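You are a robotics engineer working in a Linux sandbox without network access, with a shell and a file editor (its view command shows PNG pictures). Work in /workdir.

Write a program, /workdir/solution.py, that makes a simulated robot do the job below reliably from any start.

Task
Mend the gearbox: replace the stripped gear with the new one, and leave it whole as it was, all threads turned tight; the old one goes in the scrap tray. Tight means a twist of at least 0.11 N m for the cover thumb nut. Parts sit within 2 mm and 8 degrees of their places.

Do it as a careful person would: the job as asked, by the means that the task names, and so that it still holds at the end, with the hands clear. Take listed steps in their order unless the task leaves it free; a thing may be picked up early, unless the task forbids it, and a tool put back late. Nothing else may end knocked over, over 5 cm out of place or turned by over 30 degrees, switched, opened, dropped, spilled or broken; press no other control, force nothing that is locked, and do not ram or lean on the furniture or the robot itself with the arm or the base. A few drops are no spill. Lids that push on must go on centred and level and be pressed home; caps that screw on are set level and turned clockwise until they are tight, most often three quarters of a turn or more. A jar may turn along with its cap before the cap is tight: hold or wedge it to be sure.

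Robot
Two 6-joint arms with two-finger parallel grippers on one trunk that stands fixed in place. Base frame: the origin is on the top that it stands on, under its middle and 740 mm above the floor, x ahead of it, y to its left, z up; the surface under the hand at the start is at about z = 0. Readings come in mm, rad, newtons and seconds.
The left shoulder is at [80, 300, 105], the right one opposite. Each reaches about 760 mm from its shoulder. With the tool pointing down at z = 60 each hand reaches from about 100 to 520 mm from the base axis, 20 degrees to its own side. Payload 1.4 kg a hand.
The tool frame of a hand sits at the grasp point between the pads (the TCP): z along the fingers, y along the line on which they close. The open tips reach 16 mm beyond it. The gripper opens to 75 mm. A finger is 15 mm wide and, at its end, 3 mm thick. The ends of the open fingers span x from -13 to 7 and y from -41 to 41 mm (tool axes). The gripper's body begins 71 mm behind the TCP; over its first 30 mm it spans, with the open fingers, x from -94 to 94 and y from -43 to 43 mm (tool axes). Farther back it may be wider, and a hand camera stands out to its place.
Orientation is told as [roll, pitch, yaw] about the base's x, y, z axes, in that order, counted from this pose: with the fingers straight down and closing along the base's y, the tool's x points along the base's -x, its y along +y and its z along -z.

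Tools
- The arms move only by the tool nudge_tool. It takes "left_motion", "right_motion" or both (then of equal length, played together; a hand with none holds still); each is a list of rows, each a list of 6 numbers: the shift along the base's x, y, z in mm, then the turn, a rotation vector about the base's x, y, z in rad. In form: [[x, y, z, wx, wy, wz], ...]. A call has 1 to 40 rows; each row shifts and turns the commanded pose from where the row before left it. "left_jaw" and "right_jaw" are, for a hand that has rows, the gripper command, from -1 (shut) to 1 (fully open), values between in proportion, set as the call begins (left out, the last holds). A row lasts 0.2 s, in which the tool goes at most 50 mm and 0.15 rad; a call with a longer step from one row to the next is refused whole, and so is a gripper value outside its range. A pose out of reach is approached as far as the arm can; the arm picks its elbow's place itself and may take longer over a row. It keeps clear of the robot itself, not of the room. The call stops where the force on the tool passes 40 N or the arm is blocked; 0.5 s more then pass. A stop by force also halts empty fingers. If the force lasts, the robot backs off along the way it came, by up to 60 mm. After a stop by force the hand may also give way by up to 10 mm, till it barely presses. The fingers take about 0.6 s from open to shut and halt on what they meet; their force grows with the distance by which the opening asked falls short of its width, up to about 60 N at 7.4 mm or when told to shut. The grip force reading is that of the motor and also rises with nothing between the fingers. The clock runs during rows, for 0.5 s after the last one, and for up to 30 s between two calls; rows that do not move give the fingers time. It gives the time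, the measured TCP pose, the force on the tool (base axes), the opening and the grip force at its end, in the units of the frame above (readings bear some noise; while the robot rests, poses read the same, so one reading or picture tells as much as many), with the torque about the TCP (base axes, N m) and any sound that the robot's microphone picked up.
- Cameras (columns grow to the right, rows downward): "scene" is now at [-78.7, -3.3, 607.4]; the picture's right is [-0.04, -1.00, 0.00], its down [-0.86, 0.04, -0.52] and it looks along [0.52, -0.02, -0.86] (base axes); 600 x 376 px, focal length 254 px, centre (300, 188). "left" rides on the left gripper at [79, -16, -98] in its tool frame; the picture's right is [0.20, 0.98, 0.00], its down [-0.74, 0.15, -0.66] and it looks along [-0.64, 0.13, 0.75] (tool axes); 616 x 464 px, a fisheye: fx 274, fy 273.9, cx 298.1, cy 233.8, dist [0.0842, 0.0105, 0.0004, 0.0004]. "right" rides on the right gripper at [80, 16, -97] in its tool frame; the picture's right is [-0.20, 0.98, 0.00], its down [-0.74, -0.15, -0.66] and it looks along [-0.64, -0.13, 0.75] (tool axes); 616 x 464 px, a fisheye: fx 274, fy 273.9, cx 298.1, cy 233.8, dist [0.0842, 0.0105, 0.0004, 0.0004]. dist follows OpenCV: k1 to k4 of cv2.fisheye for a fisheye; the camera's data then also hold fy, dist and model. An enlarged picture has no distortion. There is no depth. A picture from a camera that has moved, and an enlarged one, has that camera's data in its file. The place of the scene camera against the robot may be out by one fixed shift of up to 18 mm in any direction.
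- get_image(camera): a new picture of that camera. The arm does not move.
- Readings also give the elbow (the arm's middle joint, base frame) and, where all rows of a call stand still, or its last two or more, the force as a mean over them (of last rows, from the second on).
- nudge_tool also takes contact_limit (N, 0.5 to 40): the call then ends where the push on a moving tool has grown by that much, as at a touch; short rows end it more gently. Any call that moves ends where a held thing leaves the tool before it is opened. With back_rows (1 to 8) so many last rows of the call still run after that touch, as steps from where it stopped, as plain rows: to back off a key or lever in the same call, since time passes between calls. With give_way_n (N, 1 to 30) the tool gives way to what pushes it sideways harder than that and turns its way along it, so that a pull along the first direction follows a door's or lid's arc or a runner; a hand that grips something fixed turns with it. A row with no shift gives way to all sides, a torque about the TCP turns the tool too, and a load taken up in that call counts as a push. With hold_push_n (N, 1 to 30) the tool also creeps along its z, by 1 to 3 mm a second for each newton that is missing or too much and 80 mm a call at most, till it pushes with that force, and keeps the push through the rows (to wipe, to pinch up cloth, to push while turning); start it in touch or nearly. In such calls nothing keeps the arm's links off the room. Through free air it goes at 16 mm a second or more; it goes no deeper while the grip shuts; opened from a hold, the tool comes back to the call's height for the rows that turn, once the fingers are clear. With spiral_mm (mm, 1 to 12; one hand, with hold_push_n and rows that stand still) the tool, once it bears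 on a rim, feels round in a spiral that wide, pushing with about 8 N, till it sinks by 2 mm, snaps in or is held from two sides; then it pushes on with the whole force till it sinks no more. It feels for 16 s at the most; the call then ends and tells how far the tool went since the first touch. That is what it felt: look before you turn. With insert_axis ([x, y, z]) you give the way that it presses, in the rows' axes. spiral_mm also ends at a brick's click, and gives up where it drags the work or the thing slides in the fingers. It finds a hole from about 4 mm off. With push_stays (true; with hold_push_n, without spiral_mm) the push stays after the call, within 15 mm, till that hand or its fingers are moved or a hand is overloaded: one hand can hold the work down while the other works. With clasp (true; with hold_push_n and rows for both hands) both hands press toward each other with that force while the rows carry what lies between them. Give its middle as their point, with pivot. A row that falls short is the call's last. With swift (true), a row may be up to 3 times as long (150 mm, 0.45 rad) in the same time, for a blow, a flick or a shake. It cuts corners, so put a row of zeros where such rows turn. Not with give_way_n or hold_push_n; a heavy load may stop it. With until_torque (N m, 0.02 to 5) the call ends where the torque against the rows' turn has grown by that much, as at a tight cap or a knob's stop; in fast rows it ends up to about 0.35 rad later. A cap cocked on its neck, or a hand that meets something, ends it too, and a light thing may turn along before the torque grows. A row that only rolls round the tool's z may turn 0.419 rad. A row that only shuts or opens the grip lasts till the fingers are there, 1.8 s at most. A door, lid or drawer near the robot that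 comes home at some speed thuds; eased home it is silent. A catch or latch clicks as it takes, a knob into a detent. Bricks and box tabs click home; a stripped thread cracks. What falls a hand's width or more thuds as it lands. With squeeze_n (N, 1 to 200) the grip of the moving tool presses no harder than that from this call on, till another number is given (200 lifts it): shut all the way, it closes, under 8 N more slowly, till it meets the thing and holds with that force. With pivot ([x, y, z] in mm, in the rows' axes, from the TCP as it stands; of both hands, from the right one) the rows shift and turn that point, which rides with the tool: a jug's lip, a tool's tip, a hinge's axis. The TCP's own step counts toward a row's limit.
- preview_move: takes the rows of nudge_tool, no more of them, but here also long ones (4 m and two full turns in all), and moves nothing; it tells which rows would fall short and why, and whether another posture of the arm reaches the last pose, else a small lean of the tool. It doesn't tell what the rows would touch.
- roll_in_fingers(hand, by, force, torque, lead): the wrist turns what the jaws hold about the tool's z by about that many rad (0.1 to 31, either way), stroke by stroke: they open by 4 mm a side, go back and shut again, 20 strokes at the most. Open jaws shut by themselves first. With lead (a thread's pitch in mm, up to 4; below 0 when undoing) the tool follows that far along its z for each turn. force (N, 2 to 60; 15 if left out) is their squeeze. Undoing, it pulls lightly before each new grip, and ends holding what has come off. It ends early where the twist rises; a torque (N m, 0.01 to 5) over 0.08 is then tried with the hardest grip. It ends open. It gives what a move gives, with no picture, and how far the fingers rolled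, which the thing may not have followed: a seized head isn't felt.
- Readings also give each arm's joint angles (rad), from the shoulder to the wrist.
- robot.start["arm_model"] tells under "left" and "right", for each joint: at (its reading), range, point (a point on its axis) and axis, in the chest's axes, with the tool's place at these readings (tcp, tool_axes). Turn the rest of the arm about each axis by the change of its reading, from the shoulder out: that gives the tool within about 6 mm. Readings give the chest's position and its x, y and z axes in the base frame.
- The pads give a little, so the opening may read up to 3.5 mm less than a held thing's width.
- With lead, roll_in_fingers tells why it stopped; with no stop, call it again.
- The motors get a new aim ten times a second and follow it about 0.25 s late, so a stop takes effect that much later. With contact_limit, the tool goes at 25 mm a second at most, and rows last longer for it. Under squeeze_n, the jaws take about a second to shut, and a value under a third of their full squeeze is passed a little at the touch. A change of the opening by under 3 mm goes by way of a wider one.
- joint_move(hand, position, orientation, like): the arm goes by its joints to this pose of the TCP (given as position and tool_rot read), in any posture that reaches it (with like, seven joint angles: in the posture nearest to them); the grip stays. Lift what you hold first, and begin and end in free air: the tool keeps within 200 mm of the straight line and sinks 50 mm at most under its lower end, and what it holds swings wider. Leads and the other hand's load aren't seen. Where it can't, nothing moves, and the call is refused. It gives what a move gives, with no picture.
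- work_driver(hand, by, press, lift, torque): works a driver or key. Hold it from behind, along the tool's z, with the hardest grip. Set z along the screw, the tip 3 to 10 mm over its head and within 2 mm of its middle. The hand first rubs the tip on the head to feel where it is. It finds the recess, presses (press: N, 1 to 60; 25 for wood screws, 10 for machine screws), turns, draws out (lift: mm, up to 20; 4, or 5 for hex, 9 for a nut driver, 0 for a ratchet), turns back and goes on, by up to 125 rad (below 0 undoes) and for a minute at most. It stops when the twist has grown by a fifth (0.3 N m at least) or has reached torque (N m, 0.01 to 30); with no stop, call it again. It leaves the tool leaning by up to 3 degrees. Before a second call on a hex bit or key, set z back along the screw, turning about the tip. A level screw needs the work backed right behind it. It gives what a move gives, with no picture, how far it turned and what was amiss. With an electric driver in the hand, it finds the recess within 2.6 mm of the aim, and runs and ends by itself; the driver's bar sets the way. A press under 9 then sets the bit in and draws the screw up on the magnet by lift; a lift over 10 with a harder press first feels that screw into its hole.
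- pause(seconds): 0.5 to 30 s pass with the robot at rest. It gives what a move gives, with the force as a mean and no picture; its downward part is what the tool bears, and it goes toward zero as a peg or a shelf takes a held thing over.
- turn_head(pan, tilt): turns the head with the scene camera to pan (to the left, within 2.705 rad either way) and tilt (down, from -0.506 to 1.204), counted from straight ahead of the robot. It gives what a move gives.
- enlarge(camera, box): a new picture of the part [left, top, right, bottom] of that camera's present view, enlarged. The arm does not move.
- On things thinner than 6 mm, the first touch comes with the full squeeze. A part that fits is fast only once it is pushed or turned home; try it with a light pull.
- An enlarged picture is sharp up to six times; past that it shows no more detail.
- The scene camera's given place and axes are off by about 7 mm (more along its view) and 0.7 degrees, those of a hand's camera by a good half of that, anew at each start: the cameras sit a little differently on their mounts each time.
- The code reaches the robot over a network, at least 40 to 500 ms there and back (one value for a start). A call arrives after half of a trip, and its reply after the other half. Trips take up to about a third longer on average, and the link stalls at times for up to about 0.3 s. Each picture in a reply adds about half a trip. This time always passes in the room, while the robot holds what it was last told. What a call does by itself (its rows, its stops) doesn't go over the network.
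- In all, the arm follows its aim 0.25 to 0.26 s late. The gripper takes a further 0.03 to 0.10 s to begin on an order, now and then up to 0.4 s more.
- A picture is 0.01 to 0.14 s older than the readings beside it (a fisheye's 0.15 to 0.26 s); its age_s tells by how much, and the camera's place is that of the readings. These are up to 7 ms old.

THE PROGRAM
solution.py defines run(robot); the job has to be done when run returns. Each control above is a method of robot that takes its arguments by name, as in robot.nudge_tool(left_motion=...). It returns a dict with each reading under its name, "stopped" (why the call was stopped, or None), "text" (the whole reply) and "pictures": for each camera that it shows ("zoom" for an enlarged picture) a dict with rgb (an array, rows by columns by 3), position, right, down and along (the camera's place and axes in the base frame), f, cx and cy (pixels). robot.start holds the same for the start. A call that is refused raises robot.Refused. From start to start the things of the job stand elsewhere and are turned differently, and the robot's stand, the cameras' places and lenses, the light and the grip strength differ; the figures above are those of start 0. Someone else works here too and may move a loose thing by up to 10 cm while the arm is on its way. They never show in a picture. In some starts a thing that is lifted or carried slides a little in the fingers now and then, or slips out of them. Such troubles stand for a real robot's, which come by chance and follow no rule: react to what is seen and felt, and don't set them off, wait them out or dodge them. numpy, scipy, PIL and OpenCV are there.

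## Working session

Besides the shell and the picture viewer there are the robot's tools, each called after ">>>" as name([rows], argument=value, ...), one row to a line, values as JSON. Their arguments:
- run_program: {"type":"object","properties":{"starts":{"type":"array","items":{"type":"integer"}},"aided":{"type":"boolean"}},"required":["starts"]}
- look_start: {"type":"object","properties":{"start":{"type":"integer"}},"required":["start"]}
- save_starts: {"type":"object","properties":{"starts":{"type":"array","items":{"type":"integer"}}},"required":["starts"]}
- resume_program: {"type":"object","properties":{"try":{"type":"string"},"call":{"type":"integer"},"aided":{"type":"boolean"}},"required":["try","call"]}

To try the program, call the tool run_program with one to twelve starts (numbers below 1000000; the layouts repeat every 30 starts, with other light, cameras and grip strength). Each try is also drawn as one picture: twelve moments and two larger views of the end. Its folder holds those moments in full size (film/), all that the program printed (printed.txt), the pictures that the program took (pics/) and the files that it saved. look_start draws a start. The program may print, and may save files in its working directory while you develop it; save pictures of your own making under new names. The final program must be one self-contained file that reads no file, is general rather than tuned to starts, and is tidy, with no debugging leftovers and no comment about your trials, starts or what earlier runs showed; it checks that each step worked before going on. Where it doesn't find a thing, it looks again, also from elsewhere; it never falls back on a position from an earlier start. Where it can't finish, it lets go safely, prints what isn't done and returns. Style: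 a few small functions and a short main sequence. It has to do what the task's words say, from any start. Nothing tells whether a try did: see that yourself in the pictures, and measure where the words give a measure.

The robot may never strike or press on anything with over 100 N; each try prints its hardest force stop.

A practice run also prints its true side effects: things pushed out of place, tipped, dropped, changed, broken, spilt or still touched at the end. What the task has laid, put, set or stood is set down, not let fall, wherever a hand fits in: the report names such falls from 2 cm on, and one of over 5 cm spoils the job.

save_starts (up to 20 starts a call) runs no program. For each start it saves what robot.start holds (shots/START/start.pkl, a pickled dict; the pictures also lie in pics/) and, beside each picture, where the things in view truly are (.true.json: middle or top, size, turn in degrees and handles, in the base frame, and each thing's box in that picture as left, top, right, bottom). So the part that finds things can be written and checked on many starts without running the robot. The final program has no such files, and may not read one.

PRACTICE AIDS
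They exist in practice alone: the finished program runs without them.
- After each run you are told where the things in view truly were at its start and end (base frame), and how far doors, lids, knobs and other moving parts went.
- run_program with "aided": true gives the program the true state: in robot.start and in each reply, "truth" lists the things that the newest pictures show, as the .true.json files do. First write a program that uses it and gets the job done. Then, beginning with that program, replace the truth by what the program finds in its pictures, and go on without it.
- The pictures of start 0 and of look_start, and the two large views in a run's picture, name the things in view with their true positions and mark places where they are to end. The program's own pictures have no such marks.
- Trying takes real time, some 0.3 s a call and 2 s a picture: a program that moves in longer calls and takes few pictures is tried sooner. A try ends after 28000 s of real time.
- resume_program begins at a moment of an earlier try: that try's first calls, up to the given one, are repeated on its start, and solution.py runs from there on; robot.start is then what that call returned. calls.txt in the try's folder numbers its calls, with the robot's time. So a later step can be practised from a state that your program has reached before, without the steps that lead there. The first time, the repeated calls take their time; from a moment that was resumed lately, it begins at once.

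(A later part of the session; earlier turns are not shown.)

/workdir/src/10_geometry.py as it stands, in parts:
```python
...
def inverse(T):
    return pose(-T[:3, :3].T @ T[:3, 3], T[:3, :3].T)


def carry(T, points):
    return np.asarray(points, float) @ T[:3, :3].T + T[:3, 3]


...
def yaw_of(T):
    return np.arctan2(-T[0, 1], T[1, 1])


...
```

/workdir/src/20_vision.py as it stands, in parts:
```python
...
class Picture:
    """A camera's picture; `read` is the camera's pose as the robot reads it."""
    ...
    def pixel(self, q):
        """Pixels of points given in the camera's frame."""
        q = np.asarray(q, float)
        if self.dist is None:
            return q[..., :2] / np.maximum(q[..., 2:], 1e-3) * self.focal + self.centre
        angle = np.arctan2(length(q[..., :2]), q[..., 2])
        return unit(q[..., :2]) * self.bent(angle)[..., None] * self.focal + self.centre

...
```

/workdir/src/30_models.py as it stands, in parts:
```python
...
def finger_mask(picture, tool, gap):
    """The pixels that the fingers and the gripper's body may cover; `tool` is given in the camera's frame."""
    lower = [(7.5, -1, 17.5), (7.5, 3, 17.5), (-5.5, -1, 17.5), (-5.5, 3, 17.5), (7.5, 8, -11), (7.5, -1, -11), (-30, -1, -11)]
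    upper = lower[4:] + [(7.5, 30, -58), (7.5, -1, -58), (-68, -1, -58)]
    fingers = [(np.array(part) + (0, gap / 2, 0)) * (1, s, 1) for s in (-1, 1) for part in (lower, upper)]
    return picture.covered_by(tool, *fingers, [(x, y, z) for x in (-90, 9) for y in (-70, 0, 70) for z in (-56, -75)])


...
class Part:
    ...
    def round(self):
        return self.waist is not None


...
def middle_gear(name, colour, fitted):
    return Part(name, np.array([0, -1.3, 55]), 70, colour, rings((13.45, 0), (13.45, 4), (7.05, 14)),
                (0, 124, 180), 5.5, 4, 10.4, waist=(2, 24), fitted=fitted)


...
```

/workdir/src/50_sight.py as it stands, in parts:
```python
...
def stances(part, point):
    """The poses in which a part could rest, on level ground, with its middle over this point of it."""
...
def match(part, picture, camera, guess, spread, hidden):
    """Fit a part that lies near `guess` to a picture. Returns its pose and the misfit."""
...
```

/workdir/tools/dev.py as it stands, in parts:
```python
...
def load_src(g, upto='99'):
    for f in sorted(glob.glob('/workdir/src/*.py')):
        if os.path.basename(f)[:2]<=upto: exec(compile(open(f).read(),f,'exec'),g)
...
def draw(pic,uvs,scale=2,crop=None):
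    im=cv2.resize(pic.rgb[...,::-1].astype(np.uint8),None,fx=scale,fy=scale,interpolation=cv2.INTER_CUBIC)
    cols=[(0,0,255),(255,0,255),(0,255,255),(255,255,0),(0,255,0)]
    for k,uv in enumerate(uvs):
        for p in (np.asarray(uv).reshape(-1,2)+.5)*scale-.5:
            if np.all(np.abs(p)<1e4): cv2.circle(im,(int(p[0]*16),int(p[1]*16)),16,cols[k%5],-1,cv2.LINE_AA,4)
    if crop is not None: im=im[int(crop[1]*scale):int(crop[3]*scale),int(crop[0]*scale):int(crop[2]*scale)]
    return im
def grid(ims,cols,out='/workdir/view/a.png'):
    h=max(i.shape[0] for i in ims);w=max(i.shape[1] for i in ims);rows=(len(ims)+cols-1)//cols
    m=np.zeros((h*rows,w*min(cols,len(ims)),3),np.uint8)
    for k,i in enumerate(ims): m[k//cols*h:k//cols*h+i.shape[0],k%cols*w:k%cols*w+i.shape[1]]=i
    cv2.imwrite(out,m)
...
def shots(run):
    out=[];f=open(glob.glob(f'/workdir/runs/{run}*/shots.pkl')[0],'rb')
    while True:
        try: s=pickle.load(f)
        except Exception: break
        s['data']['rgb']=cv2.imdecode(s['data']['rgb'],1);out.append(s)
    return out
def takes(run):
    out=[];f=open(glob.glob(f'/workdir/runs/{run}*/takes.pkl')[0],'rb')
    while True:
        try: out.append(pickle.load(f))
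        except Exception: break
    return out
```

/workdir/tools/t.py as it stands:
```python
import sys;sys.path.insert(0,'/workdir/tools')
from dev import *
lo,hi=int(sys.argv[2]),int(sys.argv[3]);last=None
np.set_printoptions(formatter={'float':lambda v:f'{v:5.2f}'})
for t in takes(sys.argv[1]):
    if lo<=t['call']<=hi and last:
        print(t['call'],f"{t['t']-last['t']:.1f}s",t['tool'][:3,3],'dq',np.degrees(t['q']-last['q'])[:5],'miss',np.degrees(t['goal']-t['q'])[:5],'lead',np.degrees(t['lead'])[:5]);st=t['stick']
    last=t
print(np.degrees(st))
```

```bash
cd /workdir && python3 tools/t.py 033_start5 495 509; sed -n '/^\[49[0-9]\]/,/^\[509\]/p' runs/033_start5/notes.txt | cut -c1-150 | head; echo; sed -n '/CHECKPOINT remove output/,$p' runs/033_start8/notes.txt | cut -c1-160 | head -24;  sed -n '/^\[284\]/,$p' runs/033_start8/notes.txt | cut -c1-160; python3 tools/t.py 033_start8 284 292
```

```text
495 4.3s [-2.39 44.67 102.63] dq [13.50 -1.37  1.80 -1.20 -1.08] miss [-0.29  0.23 -0.59  0.60  0.24] lead [ 0.11 -0.68  0.51 -0.25 -0.20]
496 0.9s [-0.60 43.72 104.04] dq [-0.22  0.28 -0.67  0.48  0.18] miss [-0.07 -0.04  0.08  0.11  0.06] lead [-0.13  0.58 -0.41  0.28  0.20]
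497 0.8s [-0.88 42.50 103.93] dq [-0.09 -0.13  0.22  0.03  0.02] miss [ 0.02  0.09 -0.14  0.08  0.03] lead [-0.11 -0.42  0.25  0.33  0.22]
498 4.4s [14.55 42.49 104.36] dq [-10.80 10.97 -16.54  3.06  1.55] miss [-2.71 -10.53 16.28 -2.96 -1.29] lead [ 0.00  0.00  0.00  0.00  0.00]
499 1.8s [14.45 42.50 104.36] dq [ 0.01 -0.02  0.04 -0.01 -0.00] miss [-0.01  0.02 -0.04  0.01  0.00] lead [-0.01  0.02 -0.04  0.01  0.00]
500 1.8s [21.78 45.94 126.40] dq [-0.27  1.76 -7.97  4.92 -0.21] miss [ 0.22 -0.71  0.75 -1.20  0.21] lead [-0.12  0.50 -0.33  0.26 -0.19]
501 3.9s [14.07 55.75 124.62] dq [ 9.04 -2.12  3.71 -1.24 -1.71] miss [ 0.19 -1.08  1.17  0.04  0.44] lead [ 0.13 -0.58  0.40 -0.29 -0.19]
502 0.8s [10.31 52.19 126.80] dq [ 0.05 -0.88  0.92  0.39  0.17] miss [ 0.13 -0.21  0.25 -0.35  0.27] lead [ 0.20 -0.67  0.51  0.08  0.30]
503 0.8s [ 8.43 51.98 127.71] dq [ 0.32 -0.60  0.75 -0.33  0.42] miss [-0.18  0.39 -0.50 -0.02 -0.16] lead [ 0.08 -0.39  0.16 -0.13  0.19]
504 1.6s [ 6.33 51.62 126.70] dq [ 0.15 -0.21  0.57 -0.08 -0.02] miss [-0.15  0.21 -0.57  0.06  0.02] lead [-0.02 -0.34 -0.19 -0.05  0.27]
505 1.4s [11.56 57.40 134.85] dq [ 0.06  0.20 -2.31  0.08 -0.03] miss [-0.09  0.33 -0.83 -0.01  0.03] lead [ 0.02  0.73 -0.83 -0.13  0.21]
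506 1.9s [ 7.53 52.90 128.23] dq [-0.15 -0.16  1.84 -0.04 -0.28] miss [-0.25  0.56 -0.59  0.03  0.18] lead [-0.25 -0.27  0.28 -0.08 -0.15]
507 0.8s [ 9.01 53.18 129.28] dq [-0.07  0.26 -0.64  0.25  0.11] miss [-0.17  0.30  0.05 -0.25  0.07] lead [-0.36  0.71 -0.49 -0.26  0.23]
508 0.8s [10.68 53.25 126.37] dq [-0.07  0.36  0.14 -0.41  0.21] miss [-0.10 -0.07 -0.09  0.19 -0.14] lead [-0.46  0.64  0.42 -0.10  0.13]
509 1.6s [ 9.33 54.29 126.43] dq [ 0.23 -0.06  0.07  0.03 -0.04] miss [-0.23  0.06 -0.07 -0.03  0.04] lead [-0.00  0.70  0.49 -0.19  0.24]
[ 0.31  0.64  0.56  0.15  0.21  0.15]
[490] turned t 965.8 p [  1.91  39.77 104.6 ] rpy [  0.1  -0.4 -61. ] F [6.5 5.5 3.3] T [-0.13  0.1   0.06] gap 14.2
[492] look 0.5 [-0.2   0.38  0.23 -0.01 -0.16 -0.01]
[494] turned t 978.8 p [  0.92  41.75 103.43] rpy [ -0.3  -0.6 -59.6] F [4.2 3.9 2.1] T [-0.05 -0.12  0.15] gap 14.1
[498]    !! stopped in row 16 (right hand): the held thing left the tool; the commanded pose is now th {}
[498] turned t 989.2 p [ 14.55  42.49 104.36] rpy [ 0.3 -3.   1.9] F [-4.8 -3.8 -2.5] T [ 0.   -0.06 -0.04] gap 0.1
[498] TROUBLE fasten the fingers missed the thumb nut TRUE [ 0 42 87]t0 [  0 -42  87]t0
[503] TROUBLE fasten the arm did not get where it was sent TRUE [ 0 42 87]t0 [  0 -42  87]t0
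[508] TROUBLE fasten the arm did not get where it was sent TRUE [ 0 42 87]t0 [  0 -42  87]t0
[513] TROUBLE fasten the arm did not get where it was sent TRUE [ 0 42 87]t0 [  0 -42  87]t0
[518] TROUBLE fasten the arm did not get where it was sent TRUE [ 0 42 87]t0 [  0 -42  87]t0

[158] CHECKPOINT remove output gear t 396.3 real 20:29:37
[160] look 0.81 [-0.16 -0.03 -0.17 -0.1   0.09 -0.07]
[162] look 0.79 [-0.03 -0.25  0.27  0.07 -0.06  0.06]
[167] closed 10.4 10.4
[170] tray [ -13.33 -241.33    0.  ] [ -16. -252.    0.] TRUE [ -19 -248   11]t0
[170] TROUBLE discard the scrap tray was not found within reach TRUE [ -13 -239   61]t0
[177] set down stripped gear True [  -7.82 -119.61   -0.52] [-1.8 -2.   3.1]
[179] grip 0.1 [45.  0.] [ 0.39 19.48]
[181] hover stripped gear [  -8.49 -120.25    1.15] by [-0.67 -0.64  1.67  0.7  -0.47  0.19] 0.24 TRUE [  -7 -119    7]t0
[188] touch True -0.87 [3.  1.7 7. ]
[190] closed 10.3 10.4
[191] TROUBLE discard the scrap tray was not found within reach TRUE [  -7 -120   30]t0
[200] set down stripped gear True [ 80.73 -65.64   0.43] [2.9 0.1 5.2]
[202] grip 0.2 [105.   0.] [ 0.29 20.43]
[204] hover stripped gear [ 82.06 -66.25   1.92] by [ 1.33 -0.61  1.49  0.96  0.31  0.08] 0.22 TRUE [ 83 -67   7]t0
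[211] touch True -0.84 [4.  1.5 4.8]
[213] closed 10.5 10.4
[214] TROUBLE discard the scrap tray was not found within reach TRUE [ 83 -67  30]t0
[221] set down stripped gear True [ 80.95 -62.79   0.61] [3.7 1.7 5. ]
[223] grip 0.2 [105.   0.] [ 0.29 20.61]
[225] hover stripped gear [ 80.68 -62.79   1.76] by [-0.27 -0.    1.14  0.9  -0.02 -0.18] 0.19 TRUE [ 81 -63   7]t0
[233] touch True -0.94 [2.2 1.9 4.3]
[235] closed 10.1 10.4
[236] TROUBLE discard the scrap tray was not found within reach TRUE [ 82 -62  30]t0
[284] TROUBLE discard the scrap tray was not found within reach TRUE [ 84 -69  33]t0
[284] FAILED the scrap tray was not found within reach
[292] END t 608.9 real 20:34:38
284 1.9s [83.02 -68.17 50.44] dq [-0.04 -0.79 -4.43  5.27  0.00] miss [ 0.02 -0.47  0.54 -0.11 -0.00] lead [-0.01 -0.91 -0.37  0.34 -0.03]
285 2.5s [84.65 -67.44 127.21] dq [-0.05 -0.34 -17.00 17.10  0.04] miss [-0.02 -0.15 -0.07  0.45 -0.04] lead [-0.10  0.52 -0.62  0.45 -0.06]
287 3.6s [-9.62 -116.04 42.43] dq [-1.40 -18.46 44.65 -25.40 -0.12] miss [-0.57  0.66  1.65 -2.62  0.02] lead [-0.11  0.71  0.72 -0.54 -0.20]
288 0.9s [-9.27 -115.26 39.78] dq [-0.61 -0.92  1.44 -1.87 -1.30] miss [ 0.04  1.57  0.20 -0.75  1.30] lead [-0.09  1.46  0.79 -0.86  0.40]
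289 0.9s [-9.26 -115.06 39.49] dq [ 0.01  0.02  0.04 -0.08 -0.05] miss [ 0.03  1.56  0.16 -0.67  1.37] lead [ 0.11  2.11  0.85 -1.13  1.00]
290 4.6s [73.38 -199.46 135.02] dq [-23.63 18.91 -47.42 26.76  1.86] miss [ 0.76 -1.27 -1.90  1.27 -0.51] lead [-0.09 -0.81 -0.70  0.56  0.64]
291 0.9s [71.15 -193.62 143.31] dq [ 0.26 -1.04 -0.44  0.76 -1.33] miss [ 0.49 -0.23 -1.46  0.52  0.82] lead [ 0.33 -0.91 -1.41  0.81 -0.16]
292 0.9s [73.53 -190.85 153.33] dq [ 0.61 -0.26 -2.08  1.03  0.52] miss [-0.12  0.03  0.62 -0.52  0.30] lead [ 0.25 -0.84 -0.79  0.40  0.40]
[ 0.29  0.79  0.73  0.56  0.29  0.22]
```

```bash
cd /workdir && sed -n '/CHECKPOINT discard/,/^\[237\]/p' runs/033_start17/notes.txt | grep -v "\] look" | cut -c1-170 | head -34; sed -n '/CHECKPOINT discard/,/CHECKPOINT fit new/p' runs/033_start10/notes.txt | grep -v "\] look" | cut -c1-170 | head -14
```

```text
[183] CHECKPOINT discard stripped gear t 497.0 real 20:32:20
[186] identify new gear [   0.18 -107.7    14.43] 179.0 0.15 [0.62 0.98 1.02] TRUE [   2 -107    7]t180
[187] identify new gear [-89.93 358.94  15.72] 115.0 0.54 [0.73 0.79 0.88] TRUE [   2 -107    7]t180
[190] identify new gear [   2.5  -108.05   13.48] 179.0 0.13 [0.57 0.78 0.79] TRUE [   2 -107    7]t180
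[190] grip 51.5 [330.  36.] [0.47 6.41]
[192] hover new gear [   4.72 -108.68   13.96] by [ 2.23 -0.63  0.48 -0.34  0.72  1.16] 0.13 TRUE [   2 -107    7]t180
[198] touch True 0.71 [-1.2  1.3  7.1]
[200] closed 24.3 24
[206] set down new gear True [-127.69   -9.07   12.96] [-0.2 -1.1  4.7]
[211] identify new gear [-124.24   -2.68    8.62] 124.0 0.15 [0.22 0.22 1.55] TRUE [-121  -10    9]t124
[211] grip 35.4 [122.18  36.  ] [0.41 2.43]
[213] hover new gear [-128.78    3.63    9.45] by [-4.54  6.3   0.83  1.42  0.93  0.96] 1.08 TRUE [-121  -10    9]t124
[216] identify new gear [-123.65   -3.69    9.5 ] 125.0 0.15 [0.22 0.22 1.53] TRUE [-121  -10    9]t124
[216] grip 34.9 [122.86  36.  ] [0.41 3.28]
[218] hover new gear [-126.59    0.93   10.84] by [-2.93  4.61  1.34  0.71  0.47 -1.81] 0.8 TRUE [-121  -10    9]t124
[221] identify new gear [-123.27   -3.35    9.09] 125.0 0.15 [0.22 0.22 1.52] TRUE [-121  -10    9]t124
[221] grip 35.1 [122.48  36.  ] [0.41 2.89]
[223] hover new gear [-127.24    2.25    9.83] by [-3.97  5.6   0.74  1.31  0.94  0.62] 1.01 TRUE [-121  -10    9]t124
[223] TROUBLE fit the new gear was not where it had been seen TRUE [-121  -10    9]t124
[225] grip 35.1 [122.48  36.  ] [0.41 2.89]
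[227] hover new gear [-127.16    1.9    10.32] by [-3.89  5.25  1.23  1.07  0.59 -1.62] 0.9 TRUE [-121  -10    9]t124
[230] identify new gear [-123.9    -3.55    9.41] 125.0 0.15 [0.22 0.22 1.53] TRUE [-121  -10    9]t124
[230] grip 34.8 [122.68  36.  ] [0.41 3.21]
[232] hover new gear [-126.79    1.3    10.49] by [-2.9   4.86  1.08  1.08  0.63 -1.61] 0.87 TRUE [-121  -10    9]t124
[235] identify new gear [-123.5    -3.61    8.95] 125.0 0.15 [0.22 0.23 1.55] TRUE [-121  -10    9]t124
[235] grip 35.3 [122.37  36.  ] [0.41 2.74]
[237] hover new gear [-127.5     2.96   10.22] by [-4.01  6.57  1.28  1.23  0.63 -1.12] 0.93 TRUE [-121  -10    9]t124
[181] CHECKPOINT discard stripped gear t 477.5 real 20:31:37
[184] identify new gear [  4.76 162.73  -2.11] 1.0 0.16 [0.5 0.9 0.9] TRUE [  4 162   7]t0
[187] identify new gear [  5.81 162.08  -1.33] 2.0 0.14 [0.41 0.8  0.8 ] TRUE [  4 162   7]t0
[187] grip 1.5 [150.   0.] [ 0.21 63.67]
[190] hover new gear [  3.86 162.34   1.45] by [-1.95  0.26  2.78  0.17  0.54  0.51] 0.28 TRUE [  4 162   7]t0
[195] touch True 8.05 [ 0.3 -1.   2.4]
[195] TROUBLE fit the fingertips did not find the bench beside the new gear TRUE [  4 162   7]t0
[200] SITS? new gear TRUE [  4 162   7]t0
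[200] sits [0. 0. 0.] inf
[203] identify new gear [  2.63 165.27  -1.61] 1.0 0.16 [0.41 0.82 0.82] TRUE [  4 162   7]t0
[203] grip 1.6 [150.   0.] [ 0.2  63.39]
[205] hover new gear [  2.26 163.82   0.65] by [-0.37 -1.45  2.26 -0.01  0.11 -0.19] 0.21 TRUE [  4 162   7]t0
[213] touch True 0.0 [-1.  -1.6  3.1]
[215] closed 10.2 10.4
```

```bash
cd /workdir && cat > /tmp/e.py <<'E'
import sys;sys.path.insert(0,'/workdir/tools')
from dev import *
load_src(globals())
for t in takes('033_start5'):
    if 497<=t['call']<=508: print(t['call'],np.degrees(yaw_of(t['tool'])).round(1),np.degrees(t['q']),np.degrees(t['goal']))
S=shots('033_start17');ims=[]
part=middle_gear('n','brass',False)
for s in S:
    if s['call'] in (211,213,218):
        Picture.cast=s['cast'];p=Picture(s['data']);eye=s['tool']@s['camera'];hid=finger_mask(p,inverse(s['camera']),s['gap'])
        fits=[match(part,p,eye,g,(6,6,4,.05,.05,.3),hid) for g in stances(part,np.array([-124,-3,0.]))]
        T,mf=min(fits,key=lambda f:f[1]);print(s['call'],T[:3,3],T[:3,2],mf,s['tool'][:3,3],np.degrees(s['q']))
        ims.append(draw(p,[p.pixel(carry(inverse(eye)@T,part.hull))],1))
grid(ims,3)
E
python3 /tmp/e.py
```

```text
497 138.6 [ 44.59  22.38  82.4   79.51  88.14 -97.66] [ 44.61  22.47  82.26  79.59  88.18 -97.56]
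498 1.9 [33.79 33.35 65.86 82.57 89.69 28.28] [31.08 22.83 82.14 79.61 88.4  88.89]
499 1.9 [33.8  33.33 65.9  82.56 89.69 28.29] [33.79 33.35 65.86 82.57 89.69 28.28]
500 2.1 [33.53 35.09 57.93 87.48 89.48 27.8 ] [33.74 34.38 58.69 86.28 89.69 28.23]
501 90.0 [ 42.56  32.97  61.64  86.24  87.77 -51.04] [ 42.75  31.88  62.81  86.28  88.2  -50.91]
502 90.0 [ 42.62  32.09  62.56  86.63  87.93 -51.04] [ 42.75  31.88  62.81  86.28  88.2  -50.91]
503 90.0 [ 42.93  31.49  63.31  86.3   88.36 -50.71] [ 42.75  31.88  62.81  86.28  88.2  -50.91]
504 89.9 [ 43.09  31.28  63.89  86.22  88.34 -50.5 ] [ 42.93  31.49  63.31  86.28  88.36 -50.71]
505 90.0 [ 43.14  31.49  61.57  86.3   88.31 -50.53] [ 43.06  31.82  60.74  86.28  88.34 -50.53]
506 90.3 [ 43.    31.32  63.41  86.25  88.02 -50.94] [ 42.75  31.88  62.81  86.28  88.2  -50.91]
507 90.2 [ 42.92  31.59  62.76  86.5   88.13 -50.95] [ 42.75  31.88  62.81  86.25  88.2  -50.94]
508 90.0 [ 42.85  31.95  62.9   86.09  88.34 -50.79] [ 42.75  31.88  62.81  86.28  88.2  -50.91]
211 [-124.24   -2.68    8.63] [ 0.44 -0.7  -0.56] 0.15084767546740824 [-128.72 -133.8   129.15] [ 34.18 -19.78 120.06  80.    90.1  -57.15]
213 [-125.3    -2.64   13.57] [ 0.08 -0.02 -1.  ] 0.8927677190292039 [-120.76  -10.34   55.45] [ 34.27  -5.6  127.53  58.24  54.01 -89.51]
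218 [-125.76   -1.34   12.34] [ 0.43 -0.67 -0.6 ] 0.7145806885384673 [-119.7    -9.42   57.94] [ 34.5   -5.89 127.12  58.38  54.31 -89.18]
```

View /workdir/view/a.png

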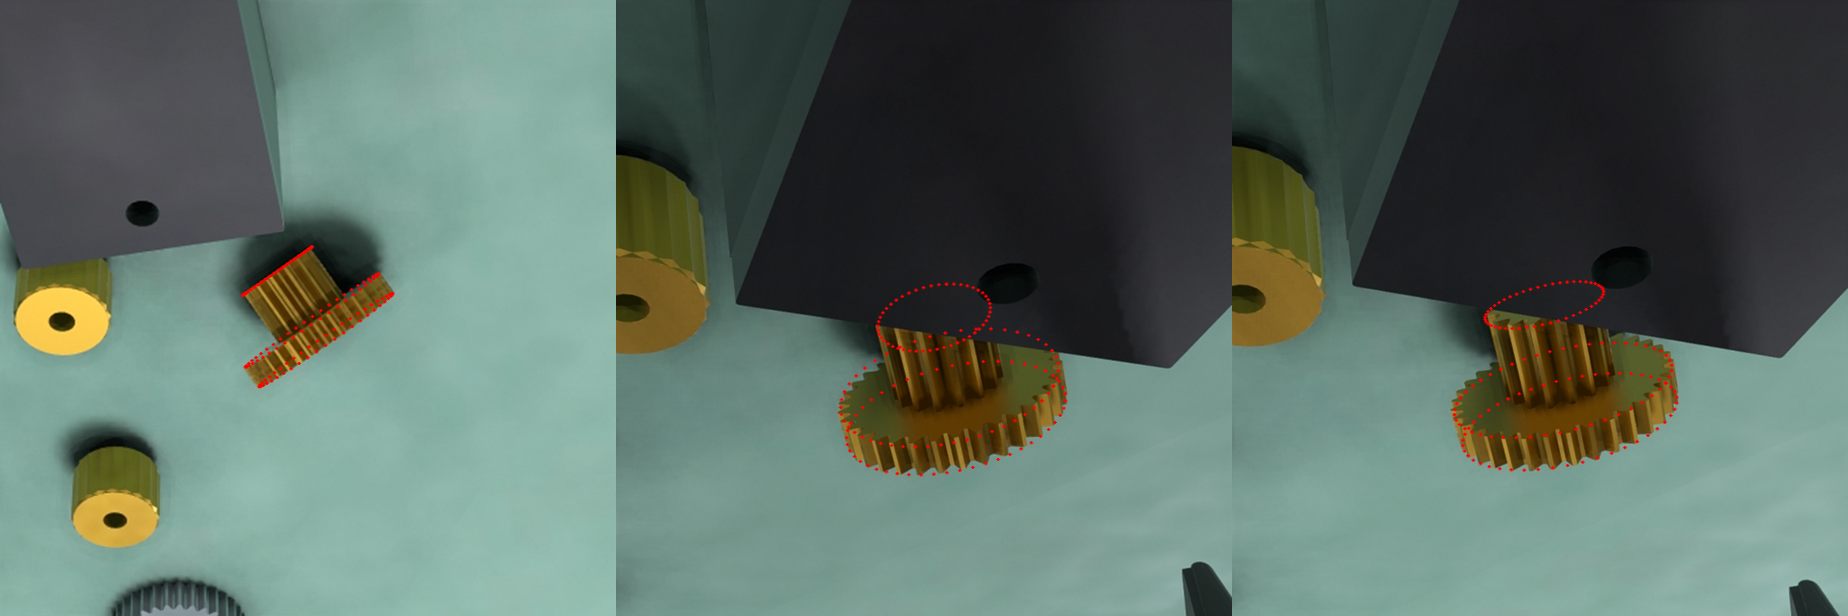

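```bash
cd /workdir && wc -l src/*.py && cat src/10_geometry.py src/20_vision.py src/30_models.py
```

```text
   72 src/10_geometry.py
  225 src/20_vision.py
  136 src/30_models.py
  249 src/40_arm.py
  124 src/50_sight.py
  388 src/60_bench.py
  290 src/70_steps.py
   29 src/80_main.py
 1513 total
from dataclasses import dataclass
from functools import cached_property
from itertools import islice, product

import cv2
import numpy as np
from scipy.ndimage import binary_fill_holes, binary_opening, distance_transform_edt, gaussian_filter
from scipy.optimize import least_squares
from scipy.spatial.transform import Rotation

# ---------------------------------------------------------------- poses (4 x 4, mm and rad)

X, Y, Z = np.eye(3)
DOWN = np.diag([-1.0, 1.0, -1.0])
LEVER = 100.0                                   # mm that weigh as much as one rad


def pose(position=(0, 0, 0), axes=np.eye(3)):
    T = np.eye(4)
    T[:3, :3], T[:3, 3] = axes, position
    return T


def turn(vector):
    return cv2.Rodrigues(np.array(vector, float))[0]


def twist(six):
    return pose(six[:3], turn(six[3:]))


def inverse(T):
    return pose(-T[:3, :3].T @ T[:3, 3], T[:3, :3].T)


def carry(T, points):
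    return np.asarray(points, float) @ T[:3, :3].T + T[:3, 3]


def step_between(A, B):
    """Shift and rotation vector, in the outer frame, that take pose A to pose B."""
    return np.r_[B[:3, 3] - A[:3, 3], Rotation.from_matrix(B[:3, :3] @ A[:3, :3].T).as_rotvec()]


def stepped(T, six):
    return pose(T[:3, 3] + six[:3], turn(six[3:]) @ T[:3, :3])


def shifted(T, shift):
    return pose(T[:3, 3] + shift, T[:3, :3])


def unit(v):
    v = np.asarray(v, float)
    return v / np.maximum(np.linalg.norm(v, axis=-1, keepdims=True), 1e-9)


def length(v):
    return np.linalg.norm(v, axis=-1)


def yaw_of(T):
    return np.arctan2(-T[0, 1], T[1, 1])


def tilt_of(T):
    return np.arccos(np.clip(T[2, 2], -1, 1))


def wrapped(angle, period=2 * np.pi):
    return (angle + period / 2) % period - period / 2


# ---------------------------------------------------------------- pictures and edge fitting

# Mixes of red, green and blue that rise from the inside of an outline to its outside.
DARK, BRIGHT, BLACK = np.full(3, 1 / 3), np.full(3, -1 / 3), np.array([-0.5, 0, 1])
NOT_GREEN, BRASS, BLUE = np.array([-1.0, 1, 0]), np.array([-0.7, 0, 0.7]), np.array([1.0, 0, -1])


class Picture:
    """A camera's picture; `read` is the camera's pose as the robot reads it."""

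    cast = np.zeros(2)                          # the light's tint, as logs of green over red and over blue

    def __init__(self, data):
        self.rgb = np.asarray(data["rgb"], np.float32)
        axes = Rotation.from_matrix(np.column_stack([data["right"], data["down"], data["along"]]))
        self.read = pose(data["position"], axes.as_matrix())
        self.focal = np.array([data["f"], data.get("fy", data["f"])])
        self.centre = np.array([data["cx"], data["cy"]]) - 0.5
        self.dist = data["dist"] if data.get("model") == "fisheye" else None
        self.size = np.array(self.rgb.shape[1::-1])

    def bent(self, angle):
        return angle * np.polyval([*self.dist[::-1], 1], angle ** 2)

    def pixel(self, q):
        """Pixels of points given in the camera's frame."""
        q = np.asarray(q, float)
        if self.dist is None:
            return q[..., :2] / np.maximum(q[..., 2:], 1e-3) * self.focal + self.centre
        angle = np.arctan2(length(q[..., :2]), q[..., 2])
        return unit(q[..., :2]) * self.bent(angle)[..., None] * self.focal + self.centre

    def ray(self, pixel):
        """Unit rays, in the camera's frame, through pixels."""
        flat = (np.asarray(pixel, float) - self.centre) / self.focal
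        angle = np.arctan(length(flat))
        if self.dist is not None:
            angles = np.linspace(0, 1.8, 400)
            angle = np.interp(length(flat), self.bent(angles), angles)
        return np.concatenate([unit(flat) * np.sin(angle)[..., None], np.cos(angle)[..., None]], -1)

    def holds(self, pixel, margin=2):
        return np.all((pixel >= margin) & (pixel < self.size - 1 - margin), -1)

    @cached_property
    def tint(self):
        smooth = np.log(cv2.GaussianBlur(self.rgb, (0, 0), 0.8) + 6)
        return smooth[..., 1:2] - smooth[..., ::2]

    def coloured(self, colour):
        """The mask of one colour: mat (the green bench), other, brass, red or glare."""
        over_red, over_blue = (self.tint - self.cast).transpose(2, 0, 1)
        mat = (over_red > 0.12) & (np.abs(over_blue - 0.1) < 0.2)
        return {"mat": mat, "other": ~mat, "brass": (over_blue > 0.5) & (over_red > -0.9),
                "red": (over_red < -0.5) & (over_blue < 0.3), "glare": self.rgb[..., :2].min(2) > 240}[colour]

    def covered_by(self, T, *bodies, grown=0):
        """The mask of convex bodies, given by their points in the frame T."""
        mask = np.zeros(self.rgb.shape[:2], np.uint8)
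        for points in bodies:
            pixels = self.pixel(carry(T, points)).clip(-5000, 5000).astype(np.int32)
            cv2.fillConvexPoly(mask, cv2.convexHull(pixels), 1)
        return cv2.distanceTransform(1 - mask, cv2.DIST_L2, 3) <= grown

    def sample(self, pixel, image=None):
        """Interpolated values at pixels."""
        image = self.rgb if image is None else np.asarray(image, np.float32)
        flat = np.asarray(pixel, np.float32).reshape(-1, 2)
        grid = np.resize(flat, (len(flat) // 1024 + 1, 1024, 2))
        values = cv2.remap(image, grid, None, cv2.INTER_LINEAR, borderMode=cv2.BORDER_REPLICATE)
        return values.reshape(-1, *image.shape[2:])[:len(flat)].reshape(*np.shape(pixel)[:-1], *image.shape[2:])


def edges(points, tangents, outward, mix):
    """Edge samples as rows: point, tangent, outward direction, colour mix."""
    return np.hstack(np.broadcast_arrays(points, tangents, outward, mix)).astype(float)


def line(a, b, outward, mix, spacing=2.5):
    a, b = np.asarray(a, float), np.asarray(b, float)
    count = max(2, int(length(b - a) / spacing))
    share = (np.arange(count)[:, None] + 0.5) / count
    return edges(a + share * (b - a), unit(b - a), outward, mix)


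def circle(centre, radius, mix, count=24):
    angle = np.arange(count) * 2 * np.pi / count
    radial = np.column_stack([np.cos(angle), np.sin(angle), 0 * angle])
    return edges(np.add(centre, radius * radial), np.cross(Z, radial), radial, mix)


def rectangle(half_x, half_y, z, mix, spacing=2.5):
    sides = []
    for s in (-1, 1):
        sides.append(line((s * half_x, 1.5 - half_y, z), (s * half_x, half_y - 1.5, z), s * X, mix, spacing))
        sides.append(line((1.5 - half_x, s * half_y, z), (half_x - 1.5, s * half_y, z), s * Y, mix, spacing))
    return np.vstack(sides)


def box_contour(half_x, half_y, low, high, eye, mix):
    """The upper and upright edges that bound a box as seen from `eye`."""
    top = rectangle(half_x, half_y, high, mix)
    parts = [top[np.sum((eye - top[:, :3]) * top[:, 6:9], 1) < 0]]
    for sx in (-1, 1):
        for sy in (-1, 1):
            if (sx * eye[0] > half_x) != (sy * eye[1] > half_y):
                x, y = sx * half_x, sy * half_y
                parts.append(line((x, y, low + 1), (x, y, high - 1), unit((sx, sy, 0)), mix))
    return np.vstack(parts)


def flanks(centre, radius, low, high, eye, mix, spacing=1.5):
    """The two lines that bound an upright cylinder as seen from `eye`."""
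    side = unit(np.cross(Z, np.r_[eye[:2] - centre[:2], 0] + 1e-6))
    feet = [np.r_[centre[:2], 0] + s * radius * side for s in (-1, 1)]
    return np.vstack([line(f + low * Z, f + high * Z, s * side, mix, spacing) for f, s in zip(feet, (-1, 1))])


def behind_box(points, eye, low, high):
    """Which points an axis-aligned box hides from `eye`."""
    way = eye - points + 1e-9
    near, far = np.sort([(low - points) / way, (high - points) / way], 0)
    enter, leave = np.maximum(near.max(1), 0), np.minimum(far.min(1), 1)
    return (leave - enter) * length(way) > 0.6


def find_edges(picture, T, rows, reach):
    """Search across each edge sample. Returns pixels, normals, offsets to the best edge, strengths."""
    at = picture.pixel(carry(T, rows[:, :3]))
    along = unit(picture.pixel(carry(T, rows[:, :3] + 0.1 * rows[:, 3:6])) - at)
    out = picture.pixel(carry(T, rows[:, :3] + 0.1 * rows[:, 6:9])) - at
    normal = along[:, ::-1] * (1, -1)
    normal *= np.where(np.sum(normal * out, 1) < 0, -1, 1)[:, None]
    steps = np.arange(-reach - 1, reach + 1.1, 0.5)
    grid = at[:, None] + steps[:, None] * normal[:, None]
    colour = sum(picture.sample(grid + k * along[:, None]) for k in (-1, 0, 1)) / 3
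    profile = np.einsum("nsc,nc->ns", colour, rows[:, 9:])
    rise = profile[:, 4:] - profile[:, :-4]
    offsets = steps[2:-2]
    peak = (rise[:, 1:-1] >= rise[:, :-2]) & (rise[:, 1:-1] > rise[:, 2:])
    merit = np.where(peak, np.sqrt(np.maximum(rise[:, 1:-1], 0)) * np.exp(-0.5 * (offsets[1:-1] / reach) ** 2), 0)
    index, best = np.arange(len(rows)), merit.argmax(1) + 1
    before, here, after = (rise[index, best + k] for k in (-1, 0, 1))
    fine = np.clip(0.25 * (before - after) / np.minimum(before - 2 * here + after, -1e-6), -0.25, 0.25)
    return at, normal, offsets[best] + fine, np.where(merit.max(1) > 0, here, 0)


def fit_outline(picture, T, outline, spread, reaches=(6, 4, 2.5, 2, 1.5), hidden=None):
    """Refine the pose T of a thing in the camera's frame, so that its outline lies on the picture's edges.

    `outline(eye)` gives the edge samples; `spread` is how far T may be off, in the thing's own axes;
    `hidden` masks pixels that show something else. Returns the pose and the share of matched samples.
    """
    spread, total, share = np.asarray(spread, float), np.zeros(6), 0.0
    for reach in reaches:
        rows = outline(inverse(T)[:3, 3])
        at = picture.pixel(carry(T, rows[:, :3]))
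        seen = picture.holds(at, 3)
        if hidden is not None:
            seen &= picture.sample(at, hidden) == 0
        rows = rows[seen]
        if len(rows) < 8:
            return T, 0.0
        at, normal, offset, strength = find_edges(picture, T, rows, reach)
        slopes = np.column_stack([np.sum((picture.pixel(carry(T @ twist(1e-4 * e), rows[:, :3])) - at) * normal, 1)
                                  for e in np.eye(6)]) / 1e-4 * spread
        trust, change = np.clip((strength - 4) / 12, 0, 1), np.zeros(6)
        for width in (reach, 0.5 * reach, 0.35 * reach, 0.35 * reach):
            weight = trust / (1 + ((offset - slopes @ change) / width) ** 2) ** 2 / (0.5 * reach) ** 2
            change = np.linalg.solve(slopes.T * weight @ slopes + np.eye(6), slopes.T * weight @ offset - total)
        total += change
        T = T @ twist(change * spread)
        share = np.mean(trust * (np.abs(offset - slopes @ change) < 1.0))
    return T, share


def fit_hull(picture, camera, mask, T, points, spread, hidden):
    """Refine the pose T of a thing, so that its `points` reach as far as its `mask` in every direction.

    Returns the pose and the misfit: the mean miss in mm, with a share for straying from T.
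    """
    contours = cv2.findContours(mask.astype(np.uint8), cv2.RETR_EXTERNAL, cv2.CHAIN_APPROX_SIMPLE)[0]
    if not contours:
        return T, np.inf
    compass, view = circle((0, 0, 0), 1, DARK, 36)[:, :2], inverse(camera)
    extent = (np.vstack(contours)[:, 0] @ compass.T).max(0) + 0.5
    spread, total, hidden = np.asarray(spread, float), np.zeros(6), hidden.astype(np.float32)
    per_pixel = length(T[:3, 3] - camera[:3, 3]) / picture.focal[0]
    for width in (4, 2, 1, 0.6, 0.4, 0.3, 0.3):
        pixels = picture.pixel(carry(view @ T, points))
        outermost = (pixels @ compass.T).argmax(0)
        at = pixels[outermost]
        seen = picture.holds(at) & (picture.sample(at, hidden) == 0)
        if seen.sum() < 15:
            return T, np.inf
        miss = (extent - np.sum(at * compass, 1)) * per_pixel
        moved = [picture.pixel(carry(view @ stepped(T, 1e-4 * e), points[outermost])) for e in np.eye(6)]
        slopes = np.sum((np.array(moved) - at) * compass, 2).T / 1e-4 * spread * per_pixel
        weight = seen / (1 + (miss / width) ** 2) / width ** 2
        change = np.linalg.solve(slopes.T * weight @ slopes + np.eye(6), slopes.T * weight @ miss - total)
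        total += change
        T = stepped(T, change * spread)
    return T, np.abs(miss - slopes @ change)[seen].mean() + 0.02 * total @ total


def find_mark(picture, T, mark, reach):
    """Find a round mark on a thing whose pose in the camera's frame is about T.

    Returns how far the mark lies from its place, in the thing's axes, and its likeness from 0 to 1.
    """
    centre, radius, band, sense = mark
    step = band / 12
    count = int((reach + radius + band) / step)
    offsets = step * np.dstack(np.meshgrid(*[np.arange(-count, count + 1)] * 2, [0]))
    image = np.log(picture.sample(picture.pixel(carry(T, centre + offsets))).mean(2) + 20)
    rim = count - int((radius + band) / step)
    beyond = length(offsets[rim:-rim, rim:-rim]) - radius
    support = (np.abs(beyond) < band) / np.sum(np.abs(beyond) < band)
    pattern = sense * np.tanh(beyond / 0.2)
    pattern -= np.sum(pattern * support)
    variance = cv2.filter2D(image ** 2, -1, support) - cv2.filter2D(image, -1, support) ** 2
    likeness = cv2.filter2D(image, -1, pattern * support) / np.sqrt((variance + 0.003) * np.sum(pattern ** 2 * support))
    best = np.unravel_index(np.where(length(offsets) < reach, likeness, -1).argmax(), image.shape)
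    return offsets[best], likeness[best]

# ---------------------------------------------------------------- shapes
# The gearbox's frame: origin on the bench under the cover's middle, y along the row of gears, z up.

STUDS = np.array([[0, -42.0, 0], [0, 42.0, 0]])
OUTPUT_PIN = np.array([0, -20.0, 0])
COVER_HALF, COVER_TOP, DECK, STUD_TOP = (19.0, 49.0), 80.5, 47.0, 86.0
NUT_RADIUS, NUT_HEIGHT = 8.0, 14.0
PAD = np.array([1.0, 0, 16.5])                  # the middle of the fingertips in the tool's frame


def finger_outline(gap):
    """Both fingers' contours in the tool's frame, seen with the jaws wide apart."""
    def finger(s):
        def at(x, thickness, z):
            return x, s * (gap / 2 + thickness), z
        return np.vstack([line(at(6.5, 0.5, 16), at(6.5, 2, 16), Z, DARK, 0.4),
                          line(at(6.5, 2.4, 14.5), at(6.5, 6.85, -9), s * Y, DARK, 1.5),
                          line(at(6.5, 7.8, -12.5), at(6.5, 15.2, -30), s * Y, DARK, 1.5),
                          line(at(4, 0, 16.8), at(-3.5, 0, 16.7), Z, DARK, 1.5),
                          line(at(-6.1, 0, 15), at(-20.7, 0, -2), -X, DARK, 1.5)])
    return np.vstack([finger(-1), finger(1)])


def finger_mask(picture, tool, gap):
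    """The pixels that the fingers and the gripper's body may cover; `tool` is given in the camera's frame."""
    lower = [(7.5, -1, 17.5), (7.5, 3, 17.5), (-5.5, -1, 17.5), (-5.5, 3, 17.5), (7.5, 8, -11), (7.5, -1, -11), (-30, -1, -11)]
    upper = lower[4:] + [(7.5, 30, -58), (7.5, -1, -58), (-68, -1, -58)]
    fingers = [(np.array(part) + (0, gap / 2, 0)) * (1, s, 1) for s in (-1, 1) for part in (lower, upper)]
    return picture.covered_by(tool, *fingers, [(x, y, z) for x in (-90, 9) for y in (-70, 0, 70) for z in (-56, -75)])


def hand_points(gap):
    """Points on the fingers, on the bars that carry them and on the underside of the gripper's body and camera."""
    fingers = [(x, side * (gap / 2 + thickness), PAD[2] - rise)
               for rise in (0, 6, 12, 20, 28, 40, 52) for x in np.linspace(-4.5 - 0.88 * rise, 7, 2 + rise // 7)
               for thickness in (0, 2.2 + 0.195 * rise + 0.23 * max(rise - 27, 0)) for side in (-1, 1)]
    bars = [(x, side * (gap / 2 + y), -47) for x in np.linspace(-94, 7, 16) for y in (0, 7, 14, 21, 28) for side in (-1, 1)]
    body = [(x, y, -71) for x in np.linspace(-100, 20, 16) for y in np.linspace(-43, 43, 11)]
    return np.array(fingers + bars + body + [(x, y, -82) for x in (65, 85, 105) for y in (-5, 15, 35)])


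def rings(*sizes):
    """Points on level circles, each given by its radius and height."""
    return np.vstack([circle(height * Z, radius, DARK, 48)[:, :3] for radius, height in sizes])


def corners(half_x, half_y, low, high):
    return np.array([(x, y, z) for x in (-half_x, half_x) for y in (-half_y, half_y) for z in (low, high)], float)


def gearbox_outline(eye, covered=True):
    """The edges of the gearbox that can be seen from `eye`."""
    top = COVER_TOP if covered else DECK
    parts = [rectangle(34.85, 74.8, 4.9, NOT_GREEN), rectangle(18.05, 64.05, 26.8, DARK), rectangle(*COVER_HALF, 38.3, BLUE)]
    if covered:
        parts += [box_contour(*COVER_HALF, 39, top, eye, DARK), circle(OUTPUT_PIN + COVER_TOP * Z, 9, BRIGHT)]
    else:
        parts += [rectangle(16.75, 46.8, 48, -BLUE)] + [flanks(stud, 2, 50, 82, eye, BRIGHT) for stud in STUDS]
    for sx in (-1, 1):
        for sy in (-1, 1):
            parts += [circle((27 * sx, 68 * sy, 8), 1.37, DARK, 8), circle((10 * sx, 58 * sy, 30), 1.03, DARK, 8),
                      circle((10 * sx, 58 * sy, 30), 2.39, BRIGHT, 8)]
    rows = np.vstack(parts)
    blocks = [((-19, -49, 5), (19, 49, top - 0.1)), ((-17.5, -63.5, 5), (17.5, 63.5, 26.5))]
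    if covered:
        blocks += [(stud + (-8, -8, COVER_TOP), stud + (8, 8, COVER_TOP + NUT_HEIGHT)) for stud in STUDS]
    hidden = np.any([behind_box(rows[:, :3], eye, np.array(low), np.array(high)) for low, high in blocks], 0)
    return rows[~hidden]


def cover_outline(eye):
    """The edges that bound the loose cover as seen from `eye`, and the ring on it."""
    foot, height = rectangle(*COVER_HALF, 0, BLACK), COVER_TOP - DECK
    return np.vstack([box_contour(*COVER_HALF, 0, height, eye, BLACK), circle(OUTPUT_PIN + height * Z, 9, BRIGHT),
                      foot[np.sum((eye - foot[:, :3]) * foot[:, 6:9], 1) > 0]])


def gearbox_blocks(covered):
    """Half width, half length and height of the blocks that hold the gearbox."""
    upper = [(*COVER_HALF, COVER_TOP), (8, 50, 95)] if covered else [(*COVER_HALF, 49), (13, 34, 70), (4, 45, 87)]
    return [(35, 75, 8), (18, 64, 30)] + upper


@dataclass(eq=False)
class Part:
    """A part that comes off. Its frame stands on the middle of its underside, with z along its hole."""

    name: str
    seat: np.ndarray            # where it belongs
    entry: float                # the height at which it meets its pin or stud
    colour: str
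    hull: np.ndarray            # points that span what shows in that colour
    rests: tuple                # the tilts, in degrees, at which it can lie on the bench
    neck: float                 # the height of the fingertips on it when it stands upright
    ledge: float                # the height of what is under the fingertips then
    width: float                # the gap between the fingers then
    waist: tuple = None         # height and width of the grip on it when it does not stand upright
    mark: tuple = None          # a round mark on top: centre, radius, band, 1 if dark inside and -1 if bright
    fitted: bool = True
    place: np.ndarray = None    # its pose on the bench, if known
    seen: np.ndarray = None     # where it last was, if it is lost
    held: np.ndarray = None     # its pose in the tool's frame
    gap: float = 0.0

    @property
    def body(self):
        return np.vstack([self.hull, self.hull * (1, 1, 0)])

    @property
    def radius(self):
        return length(self.hull[:, :2]).max()

    @property
    def round(self):
        return self.waist is not None


def thumb_nut(stud):
    return Part("thumb nut", stud + COVER_TOP * Z, STUD_TOP, "brass", rings((6.8, 0), (8, 2), (8, 12), (6.8, 14)),
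                (0, 90), 4.5, 0, 14.7, waist=(7, 14.7))


def middle_gear(name, colour, fitted):
    return Part(name, np.array([0, -1.3, 55]), 70, colour, rings((13.45, 0), (13.45, 4), (7.05, 14)),
                (0, 124, 180), 5.5, 4, 10.4, waist=(2, 24), fitted=fitted)


def output_gear():
    return Part("output gear", OUTPUT_PIN + 59 * Z, 73.8, "other", rings((13.45, 6), (6.5, 14), (4, 27.3)),
                (0, 118), 7.5, 6, 12.4, waist=(3, 24), mark=(27.3 * Z, 1.33, 1.3, 1))


def gear_cover():
    return Part("cover", DECK * Z, 57.2, "other", corners(*COVER_HALF, 33.5, 33.5),
                (0,), 17, 0, 37.6, mark=(OUTPUT_PIN + 33.5 * Z, 9, 3, -1))
```

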